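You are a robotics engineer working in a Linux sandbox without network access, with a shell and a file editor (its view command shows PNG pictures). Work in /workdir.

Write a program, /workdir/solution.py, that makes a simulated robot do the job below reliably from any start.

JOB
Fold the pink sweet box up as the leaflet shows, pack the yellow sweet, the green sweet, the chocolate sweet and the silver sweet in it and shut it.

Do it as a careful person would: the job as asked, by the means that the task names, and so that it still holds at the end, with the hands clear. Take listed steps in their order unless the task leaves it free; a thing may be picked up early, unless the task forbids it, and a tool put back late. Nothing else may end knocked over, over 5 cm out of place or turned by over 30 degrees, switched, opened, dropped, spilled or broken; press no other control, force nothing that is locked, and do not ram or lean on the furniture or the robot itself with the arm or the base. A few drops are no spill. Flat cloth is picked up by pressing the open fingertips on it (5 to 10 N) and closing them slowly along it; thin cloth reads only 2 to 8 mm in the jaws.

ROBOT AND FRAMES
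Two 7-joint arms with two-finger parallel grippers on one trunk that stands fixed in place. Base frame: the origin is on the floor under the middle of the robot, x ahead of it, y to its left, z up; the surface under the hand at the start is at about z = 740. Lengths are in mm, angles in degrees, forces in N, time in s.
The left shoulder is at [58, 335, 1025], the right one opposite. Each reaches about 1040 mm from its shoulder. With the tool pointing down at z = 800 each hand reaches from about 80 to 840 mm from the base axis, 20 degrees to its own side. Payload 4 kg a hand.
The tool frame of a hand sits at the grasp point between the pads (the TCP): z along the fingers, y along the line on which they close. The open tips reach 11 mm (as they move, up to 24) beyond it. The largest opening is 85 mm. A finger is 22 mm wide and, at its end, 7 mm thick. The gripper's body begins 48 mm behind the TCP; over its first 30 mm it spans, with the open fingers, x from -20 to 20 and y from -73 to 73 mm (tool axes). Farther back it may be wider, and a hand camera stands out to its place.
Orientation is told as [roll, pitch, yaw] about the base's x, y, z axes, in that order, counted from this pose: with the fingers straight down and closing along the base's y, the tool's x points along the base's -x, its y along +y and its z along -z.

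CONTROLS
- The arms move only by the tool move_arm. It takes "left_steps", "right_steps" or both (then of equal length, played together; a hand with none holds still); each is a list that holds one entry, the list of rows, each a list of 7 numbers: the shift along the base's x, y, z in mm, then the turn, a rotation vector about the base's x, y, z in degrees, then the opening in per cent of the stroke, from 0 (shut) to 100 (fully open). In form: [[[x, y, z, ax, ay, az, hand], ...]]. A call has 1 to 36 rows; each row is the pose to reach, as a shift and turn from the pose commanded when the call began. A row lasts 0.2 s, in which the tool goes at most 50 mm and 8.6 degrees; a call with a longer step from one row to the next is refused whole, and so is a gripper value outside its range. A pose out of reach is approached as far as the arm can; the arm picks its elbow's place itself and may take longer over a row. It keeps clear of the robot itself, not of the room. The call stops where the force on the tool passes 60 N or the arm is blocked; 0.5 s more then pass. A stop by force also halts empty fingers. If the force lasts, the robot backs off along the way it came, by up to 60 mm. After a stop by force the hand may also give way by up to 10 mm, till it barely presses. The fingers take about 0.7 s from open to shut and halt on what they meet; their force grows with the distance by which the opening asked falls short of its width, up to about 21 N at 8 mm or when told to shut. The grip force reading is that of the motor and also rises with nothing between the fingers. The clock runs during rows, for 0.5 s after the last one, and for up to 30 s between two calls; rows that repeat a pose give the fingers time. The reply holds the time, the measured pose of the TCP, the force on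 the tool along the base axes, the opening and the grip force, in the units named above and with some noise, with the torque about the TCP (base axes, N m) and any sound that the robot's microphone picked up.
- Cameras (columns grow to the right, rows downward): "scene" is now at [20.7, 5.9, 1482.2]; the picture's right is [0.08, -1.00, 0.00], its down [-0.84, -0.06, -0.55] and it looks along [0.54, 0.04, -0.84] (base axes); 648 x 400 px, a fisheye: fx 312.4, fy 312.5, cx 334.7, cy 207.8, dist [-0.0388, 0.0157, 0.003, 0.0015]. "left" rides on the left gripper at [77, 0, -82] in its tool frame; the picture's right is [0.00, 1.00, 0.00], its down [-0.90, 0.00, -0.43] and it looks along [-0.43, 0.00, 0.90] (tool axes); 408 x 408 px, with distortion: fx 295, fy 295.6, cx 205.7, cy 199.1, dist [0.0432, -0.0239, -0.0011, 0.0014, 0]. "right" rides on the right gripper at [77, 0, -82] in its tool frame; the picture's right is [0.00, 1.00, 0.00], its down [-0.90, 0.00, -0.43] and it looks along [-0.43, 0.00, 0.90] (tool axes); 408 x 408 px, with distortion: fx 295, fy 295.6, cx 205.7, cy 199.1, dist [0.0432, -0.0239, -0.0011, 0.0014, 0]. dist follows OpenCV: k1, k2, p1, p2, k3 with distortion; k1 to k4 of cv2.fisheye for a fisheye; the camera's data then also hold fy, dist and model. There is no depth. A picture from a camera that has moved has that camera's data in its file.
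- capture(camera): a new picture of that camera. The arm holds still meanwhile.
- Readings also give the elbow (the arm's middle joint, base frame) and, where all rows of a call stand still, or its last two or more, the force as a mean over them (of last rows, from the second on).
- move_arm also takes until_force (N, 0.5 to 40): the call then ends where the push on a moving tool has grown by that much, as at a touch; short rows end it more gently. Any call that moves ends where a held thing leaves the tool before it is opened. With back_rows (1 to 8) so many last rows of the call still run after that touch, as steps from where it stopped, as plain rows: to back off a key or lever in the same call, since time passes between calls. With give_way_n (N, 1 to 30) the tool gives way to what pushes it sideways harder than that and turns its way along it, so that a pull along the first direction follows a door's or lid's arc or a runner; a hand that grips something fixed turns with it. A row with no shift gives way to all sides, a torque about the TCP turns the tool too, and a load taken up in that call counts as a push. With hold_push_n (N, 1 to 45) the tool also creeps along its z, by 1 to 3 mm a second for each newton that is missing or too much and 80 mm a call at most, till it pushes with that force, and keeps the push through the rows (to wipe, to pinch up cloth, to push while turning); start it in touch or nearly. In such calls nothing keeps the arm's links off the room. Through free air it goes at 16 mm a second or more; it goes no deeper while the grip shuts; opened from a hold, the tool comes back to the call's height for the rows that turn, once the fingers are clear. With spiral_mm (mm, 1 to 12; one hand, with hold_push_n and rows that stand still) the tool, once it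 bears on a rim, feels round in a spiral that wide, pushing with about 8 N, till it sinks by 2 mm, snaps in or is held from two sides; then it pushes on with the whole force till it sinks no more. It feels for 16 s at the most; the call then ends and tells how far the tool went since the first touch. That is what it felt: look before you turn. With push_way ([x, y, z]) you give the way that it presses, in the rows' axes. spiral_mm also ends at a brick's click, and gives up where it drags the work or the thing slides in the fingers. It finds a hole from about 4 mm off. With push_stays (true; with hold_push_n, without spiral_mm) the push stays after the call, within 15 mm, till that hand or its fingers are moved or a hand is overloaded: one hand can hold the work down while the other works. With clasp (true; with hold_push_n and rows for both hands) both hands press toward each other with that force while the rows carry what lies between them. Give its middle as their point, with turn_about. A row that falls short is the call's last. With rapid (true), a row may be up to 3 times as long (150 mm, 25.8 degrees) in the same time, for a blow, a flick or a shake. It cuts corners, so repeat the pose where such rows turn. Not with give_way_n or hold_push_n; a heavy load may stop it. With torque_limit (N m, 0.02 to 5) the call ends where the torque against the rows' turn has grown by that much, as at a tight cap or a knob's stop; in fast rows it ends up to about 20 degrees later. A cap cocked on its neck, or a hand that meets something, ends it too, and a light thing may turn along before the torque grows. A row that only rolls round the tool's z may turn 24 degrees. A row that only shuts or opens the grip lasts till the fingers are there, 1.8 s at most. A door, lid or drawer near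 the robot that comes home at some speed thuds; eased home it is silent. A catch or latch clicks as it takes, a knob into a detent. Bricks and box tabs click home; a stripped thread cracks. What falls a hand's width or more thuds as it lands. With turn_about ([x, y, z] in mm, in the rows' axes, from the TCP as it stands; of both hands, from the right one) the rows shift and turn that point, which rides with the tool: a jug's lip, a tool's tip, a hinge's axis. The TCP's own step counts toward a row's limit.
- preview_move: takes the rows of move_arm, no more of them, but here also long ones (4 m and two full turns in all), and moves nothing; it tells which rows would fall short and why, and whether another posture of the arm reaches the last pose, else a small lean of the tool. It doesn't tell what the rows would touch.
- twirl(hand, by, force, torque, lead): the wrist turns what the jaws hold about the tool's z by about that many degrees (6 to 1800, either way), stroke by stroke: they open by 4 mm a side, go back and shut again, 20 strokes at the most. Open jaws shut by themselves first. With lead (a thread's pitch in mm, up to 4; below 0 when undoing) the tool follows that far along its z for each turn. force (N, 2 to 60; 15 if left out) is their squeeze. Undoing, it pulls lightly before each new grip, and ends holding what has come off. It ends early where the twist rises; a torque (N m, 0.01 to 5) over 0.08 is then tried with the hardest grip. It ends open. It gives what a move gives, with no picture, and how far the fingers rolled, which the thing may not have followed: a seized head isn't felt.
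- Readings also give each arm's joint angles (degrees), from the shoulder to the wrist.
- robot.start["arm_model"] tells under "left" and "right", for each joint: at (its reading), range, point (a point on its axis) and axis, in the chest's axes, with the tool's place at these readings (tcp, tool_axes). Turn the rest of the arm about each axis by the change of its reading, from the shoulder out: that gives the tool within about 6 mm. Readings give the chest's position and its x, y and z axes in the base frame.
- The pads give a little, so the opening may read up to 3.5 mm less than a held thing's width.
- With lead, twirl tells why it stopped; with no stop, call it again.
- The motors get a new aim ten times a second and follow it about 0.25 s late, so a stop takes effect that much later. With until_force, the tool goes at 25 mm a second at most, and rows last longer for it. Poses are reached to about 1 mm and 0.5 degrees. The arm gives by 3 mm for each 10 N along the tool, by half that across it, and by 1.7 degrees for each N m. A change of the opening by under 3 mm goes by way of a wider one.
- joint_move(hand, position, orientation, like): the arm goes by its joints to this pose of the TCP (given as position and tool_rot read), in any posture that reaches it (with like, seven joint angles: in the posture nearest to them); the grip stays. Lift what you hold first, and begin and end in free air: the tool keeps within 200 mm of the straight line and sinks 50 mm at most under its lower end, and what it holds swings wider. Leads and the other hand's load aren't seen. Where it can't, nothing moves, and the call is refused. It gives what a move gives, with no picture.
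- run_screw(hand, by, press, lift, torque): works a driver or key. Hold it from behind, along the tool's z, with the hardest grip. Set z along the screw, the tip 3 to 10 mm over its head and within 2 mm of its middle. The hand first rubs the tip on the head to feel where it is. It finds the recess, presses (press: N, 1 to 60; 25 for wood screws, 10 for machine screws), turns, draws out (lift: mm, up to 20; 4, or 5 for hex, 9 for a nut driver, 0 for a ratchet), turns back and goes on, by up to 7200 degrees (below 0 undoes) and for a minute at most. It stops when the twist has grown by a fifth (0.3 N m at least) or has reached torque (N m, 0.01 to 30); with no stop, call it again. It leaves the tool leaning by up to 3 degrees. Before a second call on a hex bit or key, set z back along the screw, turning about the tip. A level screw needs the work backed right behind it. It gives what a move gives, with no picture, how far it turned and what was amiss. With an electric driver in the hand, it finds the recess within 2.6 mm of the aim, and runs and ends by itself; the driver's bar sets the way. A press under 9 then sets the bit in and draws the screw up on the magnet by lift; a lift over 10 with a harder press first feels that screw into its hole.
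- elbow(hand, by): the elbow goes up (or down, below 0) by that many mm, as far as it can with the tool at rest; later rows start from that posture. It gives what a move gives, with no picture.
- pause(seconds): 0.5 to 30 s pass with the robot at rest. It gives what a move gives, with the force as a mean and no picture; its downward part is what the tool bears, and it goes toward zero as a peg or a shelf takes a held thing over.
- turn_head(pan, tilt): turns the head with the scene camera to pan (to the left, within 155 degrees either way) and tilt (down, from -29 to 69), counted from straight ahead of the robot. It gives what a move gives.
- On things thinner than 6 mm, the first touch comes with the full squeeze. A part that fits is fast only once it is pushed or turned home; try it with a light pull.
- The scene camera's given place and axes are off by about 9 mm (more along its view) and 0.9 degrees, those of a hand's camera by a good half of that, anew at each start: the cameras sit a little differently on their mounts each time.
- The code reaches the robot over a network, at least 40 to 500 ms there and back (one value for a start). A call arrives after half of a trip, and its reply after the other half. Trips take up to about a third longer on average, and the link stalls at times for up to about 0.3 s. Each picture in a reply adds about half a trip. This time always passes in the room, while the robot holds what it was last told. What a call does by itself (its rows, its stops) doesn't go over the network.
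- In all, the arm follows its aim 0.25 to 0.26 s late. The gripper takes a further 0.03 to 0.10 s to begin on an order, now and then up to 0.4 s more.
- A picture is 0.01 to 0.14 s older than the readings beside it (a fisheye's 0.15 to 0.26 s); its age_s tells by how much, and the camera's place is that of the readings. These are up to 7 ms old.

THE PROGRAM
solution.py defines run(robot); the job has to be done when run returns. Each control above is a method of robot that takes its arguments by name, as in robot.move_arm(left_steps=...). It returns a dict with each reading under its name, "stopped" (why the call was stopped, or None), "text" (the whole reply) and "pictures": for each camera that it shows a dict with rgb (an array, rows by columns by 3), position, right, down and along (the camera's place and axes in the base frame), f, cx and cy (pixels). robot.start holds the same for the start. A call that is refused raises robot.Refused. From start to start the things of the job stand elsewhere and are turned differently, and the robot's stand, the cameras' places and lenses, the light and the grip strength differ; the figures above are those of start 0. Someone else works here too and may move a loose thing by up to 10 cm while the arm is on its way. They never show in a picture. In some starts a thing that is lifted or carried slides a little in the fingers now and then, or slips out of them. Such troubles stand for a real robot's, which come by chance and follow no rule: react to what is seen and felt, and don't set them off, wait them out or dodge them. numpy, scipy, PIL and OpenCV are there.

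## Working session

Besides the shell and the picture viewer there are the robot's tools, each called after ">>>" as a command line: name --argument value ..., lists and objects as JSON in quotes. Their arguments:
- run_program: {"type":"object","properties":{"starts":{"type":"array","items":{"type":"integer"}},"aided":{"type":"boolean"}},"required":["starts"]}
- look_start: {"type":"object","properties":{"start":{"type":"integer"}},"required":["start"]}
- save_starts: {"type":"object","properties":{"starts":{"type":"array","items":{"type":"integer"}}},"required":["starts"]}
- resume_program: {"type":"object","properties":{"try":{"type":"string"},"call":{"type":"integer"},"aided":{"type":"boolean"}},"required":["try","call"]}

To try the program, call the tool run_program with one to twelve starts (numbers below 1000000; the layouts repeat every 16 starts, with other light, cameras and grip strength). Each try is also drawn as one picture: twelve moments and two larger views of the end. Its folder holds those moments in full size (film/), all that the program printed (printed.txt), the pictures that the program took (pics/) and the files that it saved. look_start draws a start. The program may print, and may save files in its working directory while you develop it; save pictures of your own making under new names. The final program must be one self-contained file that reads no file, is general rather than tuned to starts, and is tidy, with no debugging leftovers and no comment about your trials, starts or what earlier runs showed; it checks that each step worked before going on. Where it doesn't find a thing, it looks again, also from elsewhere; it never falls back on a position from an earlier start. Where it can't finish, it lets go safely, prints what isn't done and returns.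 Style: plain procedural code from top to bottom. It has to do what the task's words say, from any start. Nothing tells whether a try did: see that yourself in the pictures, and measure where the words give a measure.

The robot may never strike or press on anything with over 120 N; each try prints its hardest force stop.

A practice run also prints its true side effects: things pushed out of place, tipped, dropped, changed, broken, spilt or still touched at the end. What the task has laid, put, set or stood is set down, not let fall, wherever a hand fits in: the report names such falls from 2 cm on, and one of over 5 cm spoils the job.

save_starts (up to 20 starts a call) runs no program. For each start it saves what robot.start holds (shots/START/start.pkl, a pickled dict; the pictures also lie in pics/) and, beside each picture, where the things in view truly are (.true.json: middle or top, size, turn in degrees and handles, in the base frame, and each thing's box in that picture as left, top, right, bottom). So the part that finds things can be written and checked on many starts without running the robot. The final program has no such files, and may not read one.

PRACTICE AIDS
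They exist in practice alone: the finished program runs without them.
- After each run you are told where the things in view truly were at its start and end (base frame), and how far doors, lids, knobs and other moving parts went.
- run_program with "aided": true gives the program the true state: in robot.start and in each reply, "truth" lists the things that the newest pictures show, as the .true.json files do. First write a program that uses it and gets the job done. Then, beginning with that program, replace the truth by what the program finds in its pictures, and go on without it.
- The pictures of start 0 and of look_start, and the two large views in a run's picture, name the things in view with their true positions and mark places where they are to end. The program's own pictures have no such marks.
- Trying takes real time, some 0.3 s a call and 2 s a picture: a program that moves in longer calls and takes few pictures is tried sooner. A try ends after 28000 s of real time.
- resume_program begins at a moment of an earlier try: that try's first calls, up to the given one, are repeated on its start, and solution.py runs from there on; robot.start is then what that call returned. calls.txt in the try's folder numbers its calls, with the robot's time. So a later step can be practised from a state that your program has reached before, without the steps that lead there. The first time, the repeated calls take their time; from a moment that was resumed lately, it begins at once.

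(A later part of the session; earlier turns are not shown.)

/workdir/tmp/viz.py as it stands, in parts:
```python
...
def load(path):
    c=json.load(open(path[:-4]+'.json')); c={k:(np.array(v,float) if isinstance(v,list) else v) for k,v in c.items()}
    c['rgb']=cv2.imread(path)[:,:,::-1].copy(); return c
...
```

```bash
cd /workdir; cat dev/lib0.py; echo ------------; cat dev/seq3.py; echo -----------; cat dev/e1.py
```

```text
import numpy as np, cv2
np.set_printoptions(suppress=True)
from scipy.spatial.transform import Rotation as Rot
R0=np.diag([-1.,1,-1]); HANDS=('left','right'); TABLE=740.
S={}
def rpy(r,p,y): return Rot.from_euler('xyz',[r,p,y],degrees=True).as_matrix()@R0
def to_rpy(R): return [float(a) for a in Rot.from_matrix(R@R0).as_euler('xyz',degrees=True)]
def rv(v): return Rot.from_rotvec(np.array(v,float),degrees=True).as_matrix()
def note(r):
    S['r']={**S.get('r',{}),**r}
    if 'truth' in r:
        t=r['truth']; t=t['things'] if isinstance(t,dict) else t
        S['seen']=[x['name'] for x in t]
        for x in t: S['T'][x['name']]=x
    return r
def meas(h): r=S['r']; return np.array(r[h+'_position'],float),rpy(*r[h+'_tool_rot'])
def sync(h): S[h][0],S[h][1]=meas(h)
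def init(robot):
    S['robot']=robot; S['T']={}; note(robot.start)
    for h in HANDS: S[h]=[*meas(h),min(100,robot.start[h+'_gripper_width']/.85)]
def setbox(x,y,yaw): S['o']=np.array([x,y,TABLE]); S['B']=rv([0,0,yaw])
def truebox():
    b=S['T']['pink sweet box']; setbox(b['centre'][0],b['centre'][1],b['yaw']+180)
def tiplen(g): return 24.-13*(g/100.)**2
def pose(u,v,z,cam,lu=0,lv=0,g=0):
    """tip middle at (u,v,z) box frame; cam = direction of the camera (deg from +u); body leans lu toward +u, lv toward +v"""
    R=S['B']@rv([-lv,lu,0])@rpy(0,0,cam+180)
    return [S['o']+S['B']@np.array([u,v,z],float)-R[:,2]*tiplen(g),R,g]
def tip(h):
    p,R=meas(h); return S['B'].T@(p+R[:,2]*tiplen(S[h][2])-S['o'])
def force(h): return S['B'].T@np.array(S['r'][h+'_wrist_force'])
def go(left=None,right=None,step=45,hold=0,**kw):
    W={h:w for h,w in(('left',left),('right',right)) if w is not None}
    for h in S.get('keep',()): W.setdefault(h,list(S[h]))
    W={h:([w] if isinstance(w[0],np.ndarray) else w) for h,w in W.items()}
    n=max(len(w) for w in W.values()); seq={h:[] for h in W}; prev={h:list(S[h]) for h in W}
    for i in range(n):
        nx={h:W[h][min(i,len(W[h])-1)] for h in W}
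        d={h:Rot.from_matrix(nx[h][1]@prev[h][1].T).as_rotvec(degrees=True) for h in W}
        k=int(max(max(1,np.ceil(np.linalg.norm(nx[h][0]-prev[h][0])/step),np.ceil(np.linalg.norm(d[h])/8)) for h in W))
        for h in W:
            for j in range(1,k+1): seq[h].append([prev[h][0]+(nx[h][0]-prev[h][0])*j/k,rv(d[h]*j/k)@prev[h][1],nx[h][2]])
        prev=nx
    for h in W: seq[h]+=[seq[h][-1]]*hold
    N=len(seq[h]); i=0
    while i<N:
        m=min(20,N-i) if any(Rot.from_matrix(q[1]@S[h][1].T).magnitude()>2.9 for h in W for q in seq[h][i:i+36]) else min(36,N-i)
        a={h+'_steps':[[[float(x) for x in(*(q[0]-S[h][0]),*Rot.from_matrix(q[1]@S[h][1].T).as_rotvec(degrees=True),q[2])] for q in seq[h][i:i+m]]] for h in W}
        r=note(S['robot'].move_arm(**a,**kw)); i+=m
        for h in W: S[h]=list(seq[h][i-1])
        extra=[l for l in r['text'].split('\n') if not l.startswith(('time_s','left_','right_','chest','head','left joints','right joints'))]
        extra=[l for l in extra if 'as much as was asked' not in l and 'stops so far' not in l]
        if extra: print('   !',extra)
        if r['stopped'] and 'left the tool' in r['text']:
            k=int(r['text'].split('stopped in row ')[1].split()[0]); i+=k-m
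            for h in W: sync(h)
            continue
        if r['stopped']:
            for h in W: sync(h)
            break
    return r
def jm(h,q,like=None):
    r=note(S['robot'].joint_move(hand=h,position=[float(x) for x in q[0]],orientation=to_rpy(q[1]),**({'like':like} if like else {})))
    S[h][0],S[h][1]=q[0],q[1]
def snap(*cams):
    for c in cams or('scene',): r=note(S['robot'].capture(camera=c))
    return r
def angles():
    return ' '.join(f"{''.join(w[0] for w in n[15:].split())}={t['now']:.0f}" for n,t in sorted(S['T'].items()) if 'now' in t and not any(k in n for k in S.get('skip',())) and n in S['seen'] and abs(t['now'])>1.5)
def show(tag,*hs):
    if S.get('quiet'): return
    b=S['T'].get('pink sweet box')
    print(tag,' | '.join(f"{h[0]} tip {np.round(tip(h),1)} F {np.round(force(h),1)}" for h in hs),'|',angles(),'| box',b and '%d %d %d t%d'%(*b['centre'][:2],b['yaw'],b['tilt']))

def shift(h,du=0,dv=0,dz=0,g=None): return [S[h][0]+S['B']@np.array([du,dv,dz],float),S[h][1],S[h][2] if g is None else g]
def press(h,depth=5,reach=25):
    go(**{h:shift(h,dz=-reach)},until_force=4,step=4)
    if depth is not None: go(**{h:shift(h,dz=-depth)},hold=2)
def cs(a): return np.cos(np.radians(a)),np.sin(np.radians(a))
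def ang(n): return S['T']['pink sweet box '+n]['now']
def unclamp(h,dz=90):
    S['keep']=[]; go(**{h:shift(h,dz=15)},step=8); go(**{h:shift(h,dz=dz-15)})
def ear(h,su,sv,cam,end,z=15):
    def Q(a):
        c,s=cs(a); r=40
        n=np.array([su*c,sv*s]); t=np.array([-su*s,sv*c]); p=np.array([su*92,sv*73.2])+r*t+n*(abs(n[0])*10+abs(n[1])*11)
        return p
    p=Q(-60)+[su*5,-sv*8]
    go(**{h:[pose(*p,80,cam),pose(*p,z,cam)]},step=30)
    go(**{h:[pose(*Q(a),z,cam) for a in list(np.arange(-50,end,12))+[end]]},hold=2); show('  ear',h)
    go(**{h:[pose(*Q(a),z,cam) for a in np.arange(end,60,-15)]+[pose(*Q(55),z,cam),pose(*Q(55),85,cam)]}); show('  free',h)
def jac(h,point):
    m=S['robot'].start['arm_model'][h] if 'arm_model' in S['robot'].start else MODEL[h]
    r=S['r']; A=np.array(r['chest axes']).T; R=np.eye(3); t=np.zeros(3); J=[]
    for p,a,q0,q in zip(m['point'],m['axis'],m['at'],r[h+'_joint angles']):
        p=R@p+t; a=R@a; Q=rv(a*(q-q0)); R=Q@R; t=Q@(t-p)+p
        p=A@p+r['chest position']; a=A@a; J.append([*np.cross(a,point-p),*a])
    return np.array(J).T
MODEL={'left': {'point': [[60.0, 330.0, -128.4], [61.9, 335.0, 0.0], [143.6, 310.7, 192.4], [224.6, 274.4, 383.3], [412.8, 334.5, 316.7], [507.7, 367.9, 283.6], [507.8, 367.7, 116.2]], 'axis': [[0.0, 0.0, -1.0], [0.3568, 0.9342, 0.0], [0.3774, -0.1441, 0.9148], [-0.245, 0.9371, 0.2487], [0.8956, 0.317, -0.312], [-0.3336, 0.9427, 0.0001], [0.0002, 0.0002, -1.0]], 'at': [20.9, 23.83, 38.0, 89.6, -15.17, 71.81, -160.51]}, 'right': {'point': [[60.0, -330.0, -128.4], [60.6, -335.3, 0.0], [177.4, -328.4, 174.9], [290.1, -310.2, 351.8], [448.6, -179.8, 314.7], [530.7, -115.9, 294.9], [530.8, -115.8, 127.4]], 'axis': [[0.0, 0.0, 1.0], [-0.1132, 0.9936, 0.0], [-0.5519, -0.0629, -0.8315], [-0.5386, 0.7881, 0.2979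], [-0.7767, -0.6015, 0.187], [-0.6123, 0.7906, -0.0004], [-0.0008, -0.0002, 1.0]], 'at': [6.5, 33.75, -32.43, 71.88, 17.68, 79.18, 142.21]}}

def comp(h):
    p,R=meas(h); J=jac(h,p)[:3]; z=R[:,2]
    return J@np.diag([1.1e-6]*4+[1.8e-6]*3)@J.T+.18*np.outer(z,z)+.12*np.eye(3)
def pushing(h,q,P): return [q[0]+comp(h)@S['B']@np.array(P,float),q[1],q[2]]
def clamp(h,n=35):
    S['keep']=[]
    go(**{h:shift(h,dz=-25)},until_force=4,step=4)
    go(**{h:pushing(h,S[h],[0,0,-n])},hold=2,step=3)
    for i in range(3):
        e=force(h)-[0,0,n]
        if np.abs(e).max()<3.5: break
        go(**{h:pushing(h,S[h],e)},hold=3,step=6)
    S['keep']=[h]
def lift(h,*a,**k):
    for i in range(3):
        P=lift1(h,*a,**k)
        if np.linalg.norm(force(h))>1.8: return P
        print('lift failed',angles()); go(**{h:P(a[2]+8,30)})
def lift1(h,H,e,L,cam,w,top=45,N=10,T=4,path=None):
    H=np.array(H,float); e=np.array(e,float); e3=np.r_[e,0]; up=np.array([0,0,1.])
    P=lambda d,z:pose(*(H+e*(d+w)),z,cam)
    go(**{h:P(L+8,10)},step=25)
    d=L; load=np.array([N,0.])
    go(**{h:[pushing(h,P(L+8,0),-5*up),pushing(h,P(L+1,0),-5*up-3*e3),pushing(h,P(L,0),-N*e3-5*up),pushing(h,P(L,0),-N*e3-2*up)]},step=3,hold=3)
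    for i in range(4):
        f=force(h); t=tip(h); d=(t[:2]-H)@e-w
        if not S.get('quiet'): print('  edge at %.1f of %.1f z %.1f N %.1f Fz %.1f'%(d,L,t[2],f@e3,f[2]))
        if f@e3>N-2 and f[2]<3.5: break
        go(**{h:pushing(h,S[h],-(N-f@e3)*e3+(f[2]-1.5)*up)},hold=3)
    base=S[h][0]-pushing(h,P(d,0),-N*e3)[0]; base[2]=0
    def A(a):
        c,s=cs(a); x,z=path(a) if path else(L*c,L*s); q=pushing(h,P(d-L+x,z),-N*(c*e3+s*up)+T*min(1,a/15)*(c*up-s*e3)); q[0]=q[0]+base; return q
    zs=np.r_[1.5,3,5,7.5,np.arange(10,np.radians(top)*L,3.5)]
    go(**{h:[A(np.degrees(z/L)) for z in zs]},hold=2)
    show('  lifted',h)
    return lambda x,z:P(x+d-L,z)
def fold(h,H,e,L,cam,w,end,last=3.5,dwell=3):
    P=lift(h,H,e,L,cam,w); e3=np.r_[e,0]
    go(**{h:[P(L+8,L*.6),P(L+8,4),P(L+8,4),P(L-2,4),P(L-3,5)]},step=20)
    def Q(a,load=3.5):
        c,s=cs(a)
        if a<=90: return pushing(h,P(L*c,max(5,L*s-8)),-load*(e3+[0,0,-.8*c]))
        return pushing(h,P((L-11)*c,(L-11)*s+1),load*(c*np.array([0,0,1])-s*e3))
    go(**{h:[Q(a,3.5+(last-3.5)*max(0,a-135)/(end-135)) for a in list(np.arange(18,end,6))+[end]]},hold=dwell); show('  folded',h)
    go(**{h:[Q(a,0) for a in np.arange(end,70,-12)]+[P(30,L+25)]}); show('  free',h)
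    return P,Q
------------
UP=np.array([0,0,1.])
def clamp(h,n=35):
    b0=np.array(S['T']['pink sweet box']['centre'][:2])
    go(**{h:shift(h,dz=-25)},until_force=3,step=4)
    w=comp(h)@-UP; w/=np.linalg.norm(w)
    go(**{h:S[h]},hold=7,hold_push_n=n*-w[2],push_stays=True,push_way=[float(x) for x in w])
    if not S.get('quiet'): print('clamp',np.round(force(h),1),np.round(S['T']['pink sweet box']['centre'][:2]-b0,1),np.round(S[h][0]-meas(h)[0],1))
def unclamp(h,dz=90):
    b0=np.array(S['T']['pink sweet box']['centre'][:2])
    back=comp(h)@S['r'][h+'_wrist_force']
    go(**{h:[[S[h][0]+back,*S[h][1:]],[S[h][0]+back+12*UP,*S[h][1:]]]},step=8,hold=1); sync(h)
    go(**{h:shift(h,dz=dz-12)})
    if not S.get('quiet'): print('  unclamp',np.round(S['T']['pink sweet box']['centre'][:2]-b0,1),np.round(S[h][0]-meas(h)[0],1))
def plain(L): return lambda a,back=0:(L-back)*np.array(cs(a))
def hook(t,back=0):
    f=min(8,t/4)*np.clip((160-t)/60,0,1); iw=min(t/2,max(14,t-150))
    return 51.1*np.array(cs(f))-[51.1,0]+6.8*np.array(cs(f+t-iw))+(48.1-back)*np.array(cs(f+t))
def grab(h,H,e,L,cam,N):
    H=np.array(H,float); e=np.array(e,float); e3=np.r_[e,0]; up=UP; w=11.8
    P=lambda d,z:pose(*(H+e*(d+w)),z,cam)
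    go(**{h:P(L+8,10)},step=25)
    go(**{h:[pushing(h,P(L+8,0),-5*up),pushing(h,P(L+1,0),-5*up-3*e3),pushing(h,P(L,0),-N*e3-5*up),pushing(h,P(L,0),-N*e3-2*up)]},step=3,hold=3)
    for i in range(3):
        f=force(h); t=tip(h); d=(t[:2]-H)@e-w
        if f@e3>N-2 and f[2]<3.5 or d<L-6 or i==2: break
        go(**{h:pushing(h,S[h],-(N-f@e3)*e3+(f[2]-1.5)*up)},hold=3)
    base=S['B'].T@(S[h][0]-pushing(h,P(d,0),-(f@e3)*e3)[0])@e3
    if not S.get('quiet') or abs(d-L)>2.5 or abs(base)>2.5: print('  edge at %.1f of %.1f z %.1f N %.1f Fz %.1f base %.1f'%(d,L,t[2],f@e3,f[2],base),H)
    off=d-L if abs(d-L)<6 else 0
    def Q(x,z,fx=0,fz=0): return pushing(h,P(x+off+base*min(1,abs(fx)/6),z),fx*e3+fz*up)
    return Q
def arc(Q,shape,top,N):
    return [Q(*shape(a),-N*cs(a)[0]-min(3,a/5)*cs(a)[1],-N*cs(a)[1]*.6+min(3,a/5)*cs(a)[0]) for a in np.r_[1.5,4,8:top+1:5.5]]
def crease(h,H,e,L,cam,end,last,shape=None,dwell=5,N=12):
    shape=shape or plain(L)
    for i in range(4):
        Q=grab(h,H,e,L,cam,N)
        def C(a,load=3):
            c,s=cs(a)
            if a<=90: x,z=shape(a); return Q(x+1,max(2,z-13),-load-7*c*c,1.5*c)
            x,z=shape(a,10); return Q(x+s,z+1-c,-load*s,load*c)
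        go(**{h:arc(Q,shape,47,N)},hold=1); show('  lift',h); f1=np.linalg.norm(force(h))
        go(**{h:[Q(L-2,L*.6),Q(L+8,L*.4),Q(L+8,3),Q(L+8,2),C(8),C(8),C(8)]+[C(a) for a in range(14,min(110,end)+1,6)]},hold=2,step=15); show('  110',h)
        if f1<4: print('  slipped in pass 1',H)
        if np.linalg.norm(force(h))>1.3: break
        print('PASS 2 FAILED',H,angles()); go(**{h:[Q(0,L+15),Q(L+10,L)]},step=20)
    go(**{h:[C(a,3+(last-3)*max(0,a-140)/max(1,end-140)) for a in list(range(117,end,7))+[end]]},hold=dwell); show('  folded',h)
    go(**{h:[C(a,0) for a in range(end,90,-14)]+[Q(14,L-8),Q(20,L+25)]}); show('  free',h)
def first(h,H,e,L,cam,top,N=10):
    for i in range(3):
        Q=grab(h,H,e,L,cam,N); go(**{h:arc(Q,plain(L),top,N)},hold=2); ok=np.linalg.norm(force(h))>2
        if not ok: print('LIFT FAILED',H,angles())
        go(**{h:[Q(L-2,L*.6),Q(L+8,L*.4)]},step=15)
        if ok: return Q
def fork(v,z,w,lean,u=0):
    c,s=cs(lean); return pose(u,v-w/2*c,z+w/2*s,0,0,lean,g=min(100,max(0,w/.85)))
def front(h='left'):
    go(left=pose(0,200,60,90))
    crease(h,(0,127.6),(0,1),54.9,90,178,10,hook)
    first(h,(0,76.5),(0,1),52,90,52); go(left=pose(0,160,100,90))
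    def Bp(f,lam=30):
        if f<90-lam: return np.array([77.5,1])+51.1*np.array(cs(f))-15*np.array(cs(lam))[::-1]
        return np.array([77.5,1])+36*np.array(cs(f))
    b=Bp(20)
    go(left=[fork(b[0]+30,95,85,30),fork(b[0]+25,45,85,30),fork(b[0]+8,7,85,30)],step=25)
    go(left=[pushing(h,fork(*Bp(f),85,30),[0,-4,0]) for f in np.arange(20,91,5)],hold=1)
    def T(be):
        A=np.array([69.7,52])-np.interp(be,[0,40],[38,43])*np.array(cs(be))-np.array(cs(be))[::-1]*[1,-1]; lam=np.interp(be,[-20,0,60],[30,25,0]); w=(77.5-A[0])/cs(lam)[0]
        return pushing(h,fork(77.5,A[1]-w*cs(lam)[1],w-np.interp(be,[20,60],[0,2]),lam),[0,-2,-4*cs(be)[0]])
    go(left=[T(b) for b in np.r_[-20:66:5,68]],step=8,hold=1)
    for v,z in ((69,13),(71,17),(72,20),(72,23),(73,25),(73,26),(74,27)):
        go(left=pose(0,v,z,0),hold=3); 
        if S['r']['left_gripper_width']<11: break
    go(left=pose(0,73,15,0),hold=2)
    go(left=pose(0,73,16,0,g=40),hold=2); go(left=pose(0,73,100,0,g=40)); show('rel',h)
def part1(robot):
    init(robot); truebox(); S['quiet']=1
    robot.turn_head(pan=-15,tilt=52)
    jm('left',pose(0,200,250,90),like=[-30,30,-20,90,10,70,-90])
    jm('right',pose(0,-150,250,-90),like=[30,30,-20,90,10,70,-130])
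    snap('scene')
    go(right=pose(-160,-30,80,0),left=pose(0,40,80,90,0,30))
    go(left=pose(0,40,18,90,0,30))
    clamp("left"); truebox()
    crease('right',(-91.5,-30),(-1,0),51,0,162,24)
    go(right=[pose(-100,-60,100,0),pose(160,-60,100,0)]); truebox()
    crease('right',(91.5,-30),(1,0),51,0,162,24)
    go(right=[pose(100,-120,120,0),pose(0,-150,120,-90)])
    unclamp('left')
    go(left=pose(0,150,100,90),right=pose(0,-20,90,-90,0,-30)); go(right=pose(0,-20,18,-90,0,-30)); snap('scene','left')
    clamp("right"); truebox()
    ear('left',-1,1,90,150); ear('left',1,1,90,150); truebox()
    front()
    unclamp('right')
    go(right=pose(0,-150,100,-90),left=pose(0,0,100,90,0,20)); go(left=pose(0,0,18,90,0,20))
    clamp("left"); truebox()
    ear('right',-1,-1,-90,150); ear('right',1,-1,-90,150)
    unclamp('left'); go(right=pose(-160,-230,100,-90)); snap('scene','right'); S['quiet']=0; show('front done'); S['quiet']=1
    S['skip']=['front','side','top','inner']

def part2():
    go(left=[pose(0,-150,110,90,0,25),pose(0,-150,16,90,0,25)],right=pose(-160,-225,100,0)); clamp('left'); truebox(); show('hold','left')
    crease('right',(-87.5,-225),(-1,0),42.5,0,168,12)
    go(right=[pose(-100,-270,90,0),pose(160,-270,90,0)]); truebox()
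    crease('right',(87.5,-225),(1,0),42.5,0,168,12)
    go(right=[pose(100,-330,90,0),pose(0,-340,50,-90)]); truebox()
    crease('right',(0,-271.4),(0,-1),42.2,-90,98,3)
    S['quiet']=0
    unclamp('left'); go(left=pose(0,20,120,90,0,30),right=pose(0,-340,150,-90)); snap('scene','right'); show('end')
def dirv(a): c,s=cs(a); return np.array([-c,s])
def chain(b,l,r): return np.array([-76.5,1])+51.1*dirv(b)+r*dirv(b+l)
def onlid(b,l,r,lean,gap=0,u=0):
    n=dirv(b+l-90); c,s=cs(lean); p=chain(b,l,r)+n*(1+gap+11.8*abs(n@[c,s]))
    return pose(u,*p,-90,0,-lean)
def lidstate():
    t=S['T']['pink sweet box lid']; c=S['B'].T@(np.array(t['centre'])-S['o']); l=t['now']
    b=min(np.arange(0,100,.5),key=lambda b:np.linalg.norm(chain(b,l,72)-c[1:]))
    return b,l
def wingpose(a,g,out=0,r=136):
    p=np.array([-76.5,1])+(r-out*.5)*dirv(a)*0+r*dirv(a)+10*dirv(a+90)+out*dirv(a+60)
    q=pose(-87,*p,-90,0,a-30); q[2]=g; return q
def part3(sh):
    truebox(); go(left=[pose(45,-15,120,90,0,25),pose(45,-15,16,90,0,25)]); clamp('left',25); truebox()
    go(right=[wingpose(0,35,90),wingpose(0,35,0)],step=25); go(right=wingpose(0,0),hold=1)
    for a0,a1 in ((0,30),(30,60),(60,75)):
        go(right=[wingpose(a,0,r=137) for a in np.arange(a0+3,a1+1,3)],hold=1); sh('swing %d'%a1)
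    go(right=[wingpose(a,0) for a in np.arange(70,34,-5)],hold=1); sh('back')
    go(right=wingpose(35,35),hold=1); go(right=wingpose(35,35,90),step=25); sh('rest')

def flappt(b,l,f,d): return chain(b,l,143.8)+d*dirv(b+l+f)
def touch(p,n,lean,gap=0,u=0,cam=90):
    c,s=cs(lean); x=np.array([c,-s]); k=np.clip(n@x*6,-1,1)
    return pose(u,*(p+n*(1+gap)+11.8*k*x),cam,0,lean)
def onflap(b,l,f,d,gap=0,u=25): return touch(flappt(b,l,f,d),dirv(b+l+f-90),20,gap,u)
def toplid(b,l,r,lean,gap=0,u=0,cam=-90): return touch(chain(b,l,r),dirv(b+l-90),lean,gap,u,cam)
def lip(p,lean=25,u=25): c,s=cs(lean); return pose(u,*(p+11.8*np.array([c,-s])),90,0,lean)
def flapface(l,f,d,gap=0): return flappt(90,l,f,d)+dirv(l+f)*(1+gap)
-----------
def run(robot):
    part1(robot); part2(); h='right'
    def sh(t,*hs): snap('scene'); S['quiet']=0; show(t+' b,l=%.0f %.0f'%lidstate(),*(hs or [h])); S['quiet']=1
    part3(lambda t:0); unclamp('left'); snap('scene'); truebox()
    go(left=[pose(0,73,120,90,0,42),pose(0,73,68,90,0,42)]); clamp('left',15); truebox()
    b,l=lidstate()
    go(right=[pose(-87,-200,260,-90),pose(0,-320,160,-90,0,-55),toplid(b,l,115,-65,25),toplid(b,l,115,-65,0)],step=25)
    path=[(x,l) for x in np.arange(b,90,5)]+[(90,x) for x in np.arange(l,63,4)]+[(90,63)]
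    go(right=[toplid(b,l,np.interp(b+l,[40,90],[115,105]),np.interp(b+l,[30,153],[-65,-20]),0,np.interp(b+l,[30,90],[0,-25])) for b,l in path],hold=1); sh('over')
    unclamp('left',13); go(left=[shift('left',dv=50),shift('left',dv=50,dz=80),lip(flapface(62,52,18,25)),lip(flapface(62,53,18,8))],step=20,hold=1); sync('left')
    go(left=lip(flapface(62,54,18)),step=4,hold=1); sh('left on','left',h)
    go(right=[toplid(90,63,105,-20,25,-25),pose(0,-115,130,-90,0,-10),pose(0,-115,30,-90,0,-10),pose(0,-100,30,-90)],step=25,hold=1); sync(h)
    go(right=pose(0,-90,30,-90,0,0),step=5,hold=1); sh('backstop','left',h)
    go(left=[pushing('left',lip(flapface(np.interp(f,[54,102],[62,69]),f,18)),np.r_[0,-dirv(66+f)*(f-50)/9]) for f in range(58,99,4)],right=[pushing(h,S[h],[0,k/2.5,0]) for k in range(1,12)],hold=1); sh('folded','left',h)
    for i in range(4):
        gap=tip('left')[1]-11.8*cs(25)[0]-(tip(h)[1]+11.8); print('gap',gap)
        if abs(gap-139.8)<.7: break
        go(left=shift('left',dv=(139.8-gap)*.9),hold=2)
    sh('set','left',h)
    go(left=shift('left',dz=72-tip('left')[2]-4,dv=.8),step=3,hold=1); sh('entry','left',h)
    go(left=shift('left',dz=-25,dv=4),step=3,until_force=4); sh('landed','left',h)
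    go(left=shift('left',dv=5,dz=-.5),step=1.5,hold=1); sh('easing','left',h)
    go(left=[shift('left',dv=8,dz=1),shift('left',dv=18,dz=8)],step=2,hold=1); sh('off','left',h)
    go(left=[pose(25,100,110,90,0,20),toplid(90,75,128,15,15,0,90)],step=20); sh('above')
    go(left=toplid(90,78,128,15,0,0,90),step=15); go(left=toplid(90,98,128,15,0,0,90),until_force=8,step=4); sh('pressed','left',h)
    go(right=[shift(h,dv=-20),shift(h,dv=-60,dz=120)],step=20); sh('right away','left')
    go(left=shift('left',dz=15),step=3); go(left=shift('left',dz=100,dv=60)); sh('free')
    for i in range(2): robot.pause(seconds=20); sh('wait')
    snap('left','right')
```

```bash
cd /workdir
cat tmp/viz.py tmp/m.py tmp/z.py; ls runs/050_start13 runs/050_start13/pics | head -80; cat runs/050_start13/printed.txt
```

```text
import json,cv2,numpy as np
def load(path):
    c=json.load(open(path[:-4]+'.json')); c={k:(np.array(v,float) if isinstance(v,list) else v) for k,v in c.items()}
    c['rgb']=cv2.imread(path)[:,:,::-1].copy(); return c
def project(c,P):
    d=np.asarray(P,float)-c['position']; x,y,z=d@c['right'],d@c['down'],d@c['along']; k=c['dist']
    if c['model']=='fisheye':
        r=np.hypot(x,y)+1e-9; t=np.arctan2(r,z); td=t*(1+k[0]*t**2+k[1]*t**4+k[2]*t**6+k[3]*t**8); a,b=x/r*td,y/r*td
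    else:
        z=np.maximum(z,1e-3); x,y=x/z,y/z; r2=np.minimum(x*x+y*y,1.5); s=1+k[0]*r2+k[1]*r2**2+k[4]*r2**3
        a=x*s+2*k[2]*x*y+k[3]*(r2+2*x*x); b=y*s+k[2]*(r2+2*y*y)+2*k[3]*x*y
    return np.stack([c['f']*a+c['cx'],c['fy']*b+c['cy']],-1)
import sys,glob,cv2,numpy as np
# m.py RUN pattern [from] [to] [cols]: montage of pictures
run=glob.glob(f'/workdir/runs/{sys.argv[1]}_*')[0]; pat=sys.argv[2]
f=sorted(glob.glob(f'{run}/pics/*.png')); f=[x for x in f if any(p in x.split('/')[-1] for p in pat.split(','))]
a=int(sys.argv[3]) if len(sys.argv)>3 else 0; b=int(sys.argv[4]) if len(sys.argv)>4 else 999; cols=int(sys.argv[5]) if len(sys.argv)>5 else 3
f=f[a:b]; ims=[]
for x in f:
    i=cv2.imread(x)
    if 'scene' in x: i=cv2.resize(i[40:312,200:472],(408,408),interpolation=cv2.INTER_CUBIC)
    i=i.copy(); cv2.putText(i,x.split('/')[-1][:-4],(4,16),0,.55,(0,255,255),2); ims.append(i)
while len(ims)%cols: ims.append(ims[0]*0)
cv2.imwrite('/workdir/tmp/a.png',np.vstack([np.hstack(ims[i:i+cols]) for i in range(0,len(ims),cols)])); print(len(f))
import sys,glob,cv2,numpy as np
# z.py RUN from to cols x0 y0 size : zoomed scene crops (negative from = from the end)
run=glob.glob(f'/workdir/runs/{sys.argv[1]}_*')[0]; a,b,cols,x0,y0,n=map(int,sys.argv[2:8])
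f=sorted(glob.glob(f'{run}/pics/*scene.png'))[a:b or None]; ims=[]
for x in f:
    i=cv2.resize(cv2.imread(x)[y0:y0+n,x0:x0+n],(360,360),interpolation=cv2.INTER_CUBIC); cv2.putText(i,x.split('/')[-1][:3],(4,16),0,.55,(0,255,255),2); ims.append(i)
while len(ims)%cols: ims.append(ims[0]*0)
cv2.imwrite('/workdir/tmp/a.png',np.vstack([np.hstack(ims[i:i+cols]) for i in range(0,len(ims),cols)]))
runs/050_start13:
calls.txt
film
film.png
pics
printed.txt
solution.py

runs/050_start13/pics:
000_left.json
000_left.png
000_right.json
000_right.png
000_scene.json
000_scene.png
006_scene.json
006_scene.png
039_scene.json
039_scene.png
040_left.json
040_left.png
099_scene.json
099_scene.png
100_right.json
100_right.png
136_scene.json
136_scene.png
137_right.json
137_right.png
152_scene.json
152_scene.png
159_scene.json
159_scene.png
164_scene.json
164_scene.png
167_scene.json
167_scene.png
169_scene.json
169_scene.png
172_scene.json
172_scene.png
174_scene.json
174_scene.png
176_scene.json
176_scene.png
178_scene.json
178_scene.png
180_scene.json
180_scene.png
182_scene.json
182_scene.png
185_scene.json
185_scene.png
187_scene.json
187_scene.png
190_scene.json
190_scene.png
193_scene.json
193_scene.png
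195_scene.json
195_scene.png
196_left.json
196_left.png
197_right.json
197_right.png
   ! ['heard: click, click']
front done  | fw=90 iw=96 lbe=81 lfe=90 ls=90 rbe=81 rfe=90 rs=90 wt=84 | box 472 -126 -178 t0
  edge at 39.1 of 42.5 z 0.1 N 12.1 Fz 1.0 base 0.2 [  87.5 -225. ]
  unclamp [0. 0.] [1.4 0.8 0.1]
end  | lbe=81 lf=53 rbe=81 | box 472 -126 -178 t0
clamp [ 0.3  1.  25.2] [1. 0.] [0.4 0.2 0.8]
  unclamp [-1.  1.] [ 1.  -2.1  3. ]
clamp [ 0.8  4.7 14.3] [0. 0.] [ 0.5 -3.5  4.6]
over b,l=90 60 r tip [-22.9   5.6 102.3] F [-0.7 -0.2  1.1] | bw=90 llw=94 l=60 lf=52 rlw=90 | box 472 -128 -178 t0
left on b,l=89 61 l tip [ 27.   77.3 107.8] F [0.7 0.5 0.6] | r tip [-22.4   5.8 101.7] F [1.  0.2 0.6] | bw=90 llw=94 l=61 lf=56 rlw=90 | box 472 -128 -178 t0
backstop b,l=90 60 l tip [ 27.   77.6 107.9] F [0.8 1.1 2.1] | r tip [  0.4 -89.1  29.4] F [ 0.4 -2.2  0.7] | bw=90 llw=94 l=60 lf=61 rlw=90 | box 471 -127 -179 t0
folded b,l=90 67 l tip [25.  70.9 82.5] F [0.7 4.7 2.6] | r tip [ -2.2 -87.7  31. ] F [-0.7 -3.4  1.5] | bw=89 llw=94 l=67 lf=101 rlw=90 | box 469 -125 -179 t0
gap 136.0650625272673
gap 138.2986826730974
gap 139.24455161499517
set b,l=90 67 l tip [24.  74.5 82.5] F [0.  2.8 1.2] | r tip [ -1.8 -87.2  30.7] F [-0.9 -3.3 -0.2] | bw=89 llw=94 l=67 lf=94 rlw=90 | box 469 -125 -178 t0
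entry b,l=90 74 l tip [24.2 76.1 67. ] F [0.8 2.4 1.6] | r tip [ -1.6 -87.5  30.6] F [-0.5 -2.9  0.1] | bw=89 llw=94 l=74 lf=97 rlw=90 | box 469 -125 -179 t0
landed b,l=90 79 l tip [24.6 77.8 53.6] F [0.9 2.  0.9] | r tip [ -2.7 -87.6  30.7] F [-0.1 -1.1 -0.3] | bw=89 llw=94 l=79 lf=96 rlw=90 | box 469 -125 -179 t0
easing b,l=88 81 l tip [23.5 81.4 53.2] F [ 0.1 -0.   1.4] | r tip [ -2.7 -87.4  30.8] F [0.3 0.2 0.3] | bw=86 llw=94 l=81 lf=93 rlw=90 | box 468 -122 -179 t0
off b,l=88 81 l tip [ 25.  100.4  60.8] F [-0.  -0.2  0.2] | r tip [ -2.7 -87.4  30.7] F [ 0.1 -1.   0.6] | bw=86 llw=94 l=81 lf=93 rlw=90 | box 468 -122 -179 t0
above b,l=88 81 r tip [ -2.7 -87.4  30.7] F [0.1 0.2 0.2] | bw=86 llw=94 l=81 lf=93 rlw=90 | box 468 -122 -179 t0
pressed b,l=90 95 l tip [-1.  40.5 51. ] F [-0.   1.6  1.1] | r tip [ -2.7 -87.4  30.8] F [ 0.3 -0.4 -0.1] | bw=88 llw=93 l=95 lf=83 rlw=90 | box 468 -121 -179 t0
right away b,l=90 95 l tip [-0.7 39.9 51.1] F [0.3 0.9 0.1] | llw=93 l=95 lf=83 rlw=90 | box 468 -121 -179 t0
free b,l=90 95 r tip [  -1.6 -147.3  150.9] F [-0.5  0.5 -0.7] | bw=88 llw=93 l=95 lf=83 rlw=90 | box 468 -121 -179 t0
wait b,l=90 95 r tip [  -1.6 -147.3  150.9] F [-0.5  0.5 -0.7] | bw=88 llw=93 l=95 lf=83 rlw=90 | box 468 -121 -179 t0
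wait b,l=90 95 r tip [  -1.6 -147.3  150.9] F [-0.5  0.5 -0.7] | bw=88 llw=93 l=95 lf=83 rlw=90 | box 468 -121 -179 t0
```

```bash
cd /workdir; python3 -c "
import cv2,numpy as np
ims=[cv2.imread(f'shots/{i}/pics/000_scene.png') for i in range(16)]
for i,im in enumerate(ims): cv2.putText(im,str(i),(5,25),0,0.9,(0,0,255),2)
m=np.vstack([np.hstack(ims[r*3:r*3+3]) for r in range(3)])
cv2.imwrite('tmp/m0.png',m)
m=np.vstack([np.hstack((ims+ims)[r*3:r*3+3]) for r in range(3,6)])
cv2.imwrite('tmp/m1.png',m)
"; ls shots/0 shots/0/pics; cat shots/0/pics/000_scene.json
```

```text
shots/0:
pics
start.pkl

shots/0/pics:
000_left.json
000_left.png
000_left.true.json
000_right.json
000_right.png
000_right.true.json
000_scene.json
000_scene.png
000_scene.true.json
{"position": [20.7, 5.9, 1482.2], "right": [0.0769, -0.997, 0.0], "down": [-0.8357, -0.0644, -0.5454], "along": [0.5437, 0.0419, -0.8382], "f": 312.4, "cx": 334.7, "cy": 207.8, "fy": 312.5, "dist": [-0.0388, 0.0157, 0.003, 0.0015], "model": "fisheye", "age_s": 0.23}
```

View /workdir/tmp/m0.png

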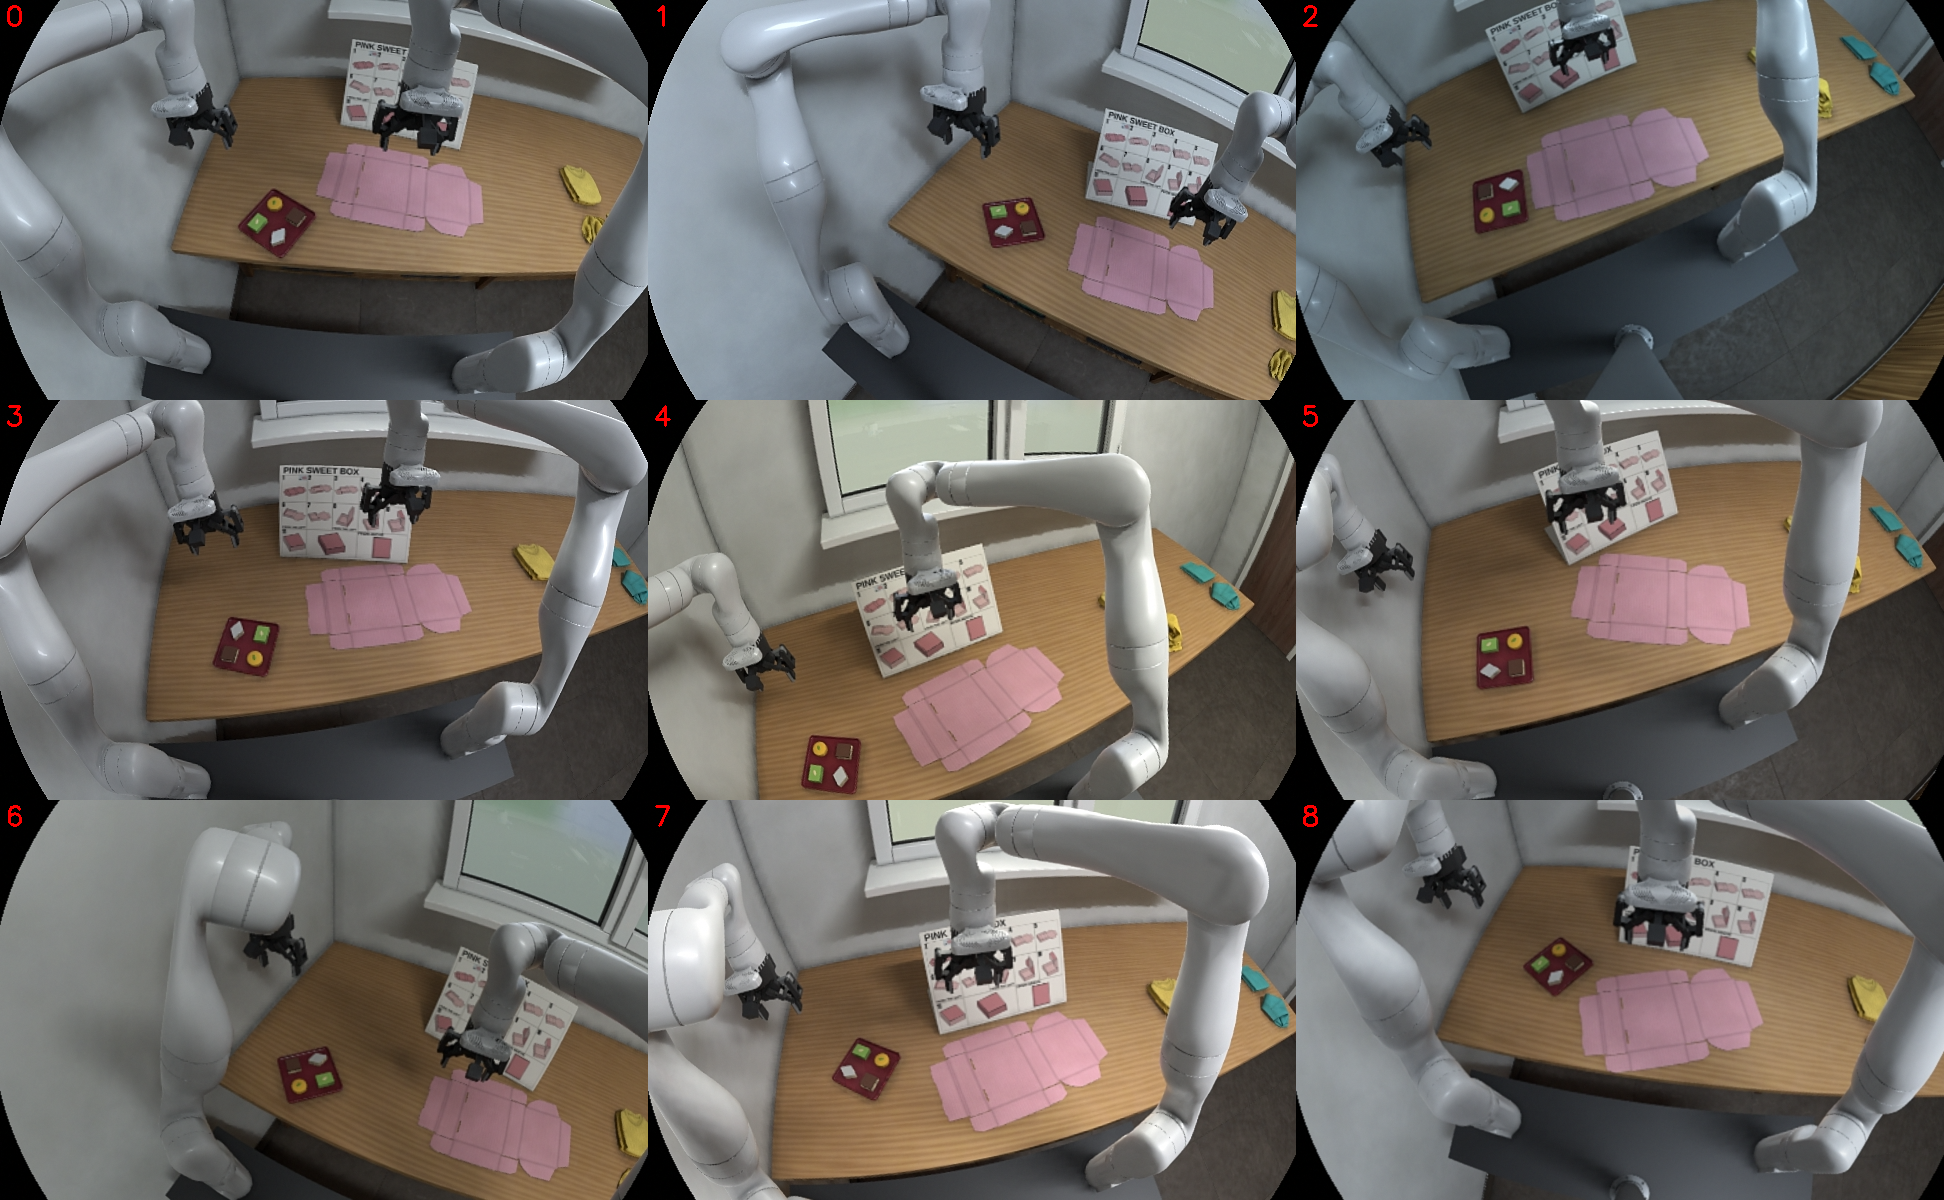

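```bash
cd /workdir; python3 -c "
import json,glob,pickle,numpy as np
for i in range(16):
    T={}
    for f in glob.glob(f'shots/{i}/pics/*.true.json'):
        t=json.load(open(f)); t=t['things'] if isinstance(t,dict) else t
        for x in t: T[x['name']]=x
    s=pickle.load(open(f'shots/{i}/start.pkl','rb'))
    b=T['pink sweet box']; l=T.get('sweet box leaflet'); t=T.get('sweets tray')
    print(i,'box',b['centre'],b['yaw'],'| leaf',l and (l['centre'],l['yaw']),'| tray',t and (t['centre'],t['yaw']),'| L',np.round(s['left_position']),'R',np.round(s['right_position']))
print(json.dumps(T['sweet box leaflet'])); print(T['silver sweet']); print(T['pink sweet box']); print(list(T))
print(s.keys())
"; python3 tmp/m.py 050 left,right 0 99 4
```

```text
0 box [600.0, -114.0, 741.0] 172.0 | leaf None | tray ([445.0, 175.0, 746.0], 150.0) | L [ 460.  289. 1028.] R [ 445. -118. 1061.]
1 box [585.0, -123.0, 741.0] -170.0 | leaf None | tray None | L [ 429.  334. 1072.] R [ 514. -176. 1026.]
2 box [414.0, -88.0, 741.0] 173.0 | leaf ([805.0, -139.0, 873.0], -83.0) | tray ([417.0, 197.0, 746.0], -99.0) | L [495. 317. 990.] R [ 526. -136.  996.]
3 box [504.0, -205.0, 741.0] 177.0 | leaf None | tray ([420.0, 162.0, 746.0], -19.0) | L [ 517.  167. 1035.] R [ 496. -223. 1063.]
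4 box [434.0, -175.0, 741.0] -171.0 | leaf ([738.0, -190.0, 873.0], -86.0) | tray ([400.0, 226.0, 746.0], 160.0) | L [525. 261. 977.] R [ 525. -140. 1020.]
5 box [442.0, -205.0, 741.0] 158.0 | leaf None | tray ([365.0, 200.0, 746.0], 84.0) | L [ 497.  382. 1012.] R [ 452.  -86. 1053.]
6 box [507.0, -193.0, 741.0] -179.0 | leaf None | tray ([433.0, 326.0, 746.0], -46.0) | L [ 496.  422. 1053.] R [457. -52. 984.]
7 box [405.0, -164.0, 741.0] -171.0 | leaf ([676.0, -214.0, 873.0], -85.0) | tray ([489.0, 214.0, 746.0], 57.0) | L [ 476.  330. 1046.] R [ 450.  -97. 1054.]
8 box [397.0, 12.0, 741.0] -163.0 | leaf None | tray None | L [ 431.  446. 1080.] R [ 376.   19. 1067.]
9 box [350.0, -192.0, 741.0] -174.0 | leaf ([740.0, -198.0, 873.0], -83.0) | tray ([473.0, 121.0, 746.0], 27.0) | L [ 488.  239. 1011.] R [ 521. -272. 1004.]
10 box [476.0, -85.0, 741.0] 169.0 | leaf None | tray ([491.0, 342.0, 746.0], -71.0) | L [555. 508. 976.] R [ 376.    7. 1047.]
11 box [444.0, -150.0, 741.0] 167.0 | leaf None | tray None | L [ 476.  362. 1061.] R [ 444. -121. 1066.]
12 box [471.0, -122.0, 741.0] -177.0 | leaf None | tray ([587.0, 165.0, 746.0], 153.0) | L [497. 220. 987.] R [ 500. -212.  994.]
13 box [472.0, -126.0, 741.0] -178.0 | leaf ([797.0, -125.0, 873.0], -102.0) | tray ([542.0, 230.0, 746.0], -133.0) | L [508. 368. 999.] R [ 531. -116. 1010.]
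14 box [447.0, -134.0, 741.0] 142.0 | leaf ([782.0, -148.0, 873.0], -77.0) | tray ([425.0, 280.0, 746.0], 100.0) | L [ 515.  334. 1014.] R [ 527. -132.  991.]
15 box [340.0, -208.0, 741.0] -168.0 | leaf ([692.0, -201.0, 873.0], -74.0) | tray ([466.0, 203.0, 746.0], -108.0) | L [ 506.  197. 1033.] R [ 508. -192. 1049.]
{"name": "sweet box leaflet", "centre": [692.0, -201.0, 873.0], "size": [420.0, 193.0, 265.0], "yaw": -74.0, "tilt": 0, "foot_top_z": [740.0, 1005.0], "box": [-3, 154, 90, 307]}
{'name': 'silver sweet', 'centre': [490.0, 156.0, 752.0], 'size': [55.0, 37.0, 17.0], 'yaw': -108.0, 'tilt': 0, 'foot_top_z': [744.0, 761.0], 'box': [147, 98, 193, 131]}
{'name': 'pink sweet box', 'centre': [340.0, -208.0, 741.0], 'size': [183.0, 153.0, 3.0], 'yaw': -168.0, 'tilt': 0, 'foot_top_z': [740.0, 743.0]}
['pink sweet box', 'yellow sweet', 'pink sweet box inside', 'green sweet', 'chocolate sweet', 'silver sweet', 'sweet box leaflet', 'sweets tray', 'pink sweet box left side', 'pink sweet box left back ear', 'pink sweet box left front ear', 'pink sweet box back wall', 'pink sweet box left lid wing', 'pink sweet box front wall', 'pink sweet box wall top', 'pink sweet box lid']
dict_keys(['stopped', 'text', 'time_s', 'left_position', 'left_tool_rot', 'left_wrist_force', 'left_moment', 'left_gripper_width', 'left_gripper_force', 'left_joint angles', 'left_elbow', 'right_position', 'right_tool_rot', 'right_wrist_force', 'right_moment', 'right_gripper_width', 'right_gripper_force', 'right_joint angles', 'right_elbow', 'chest position', 'chest axes', 'head pan, tilt', 'pictures', 'arm_model'])
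7
```

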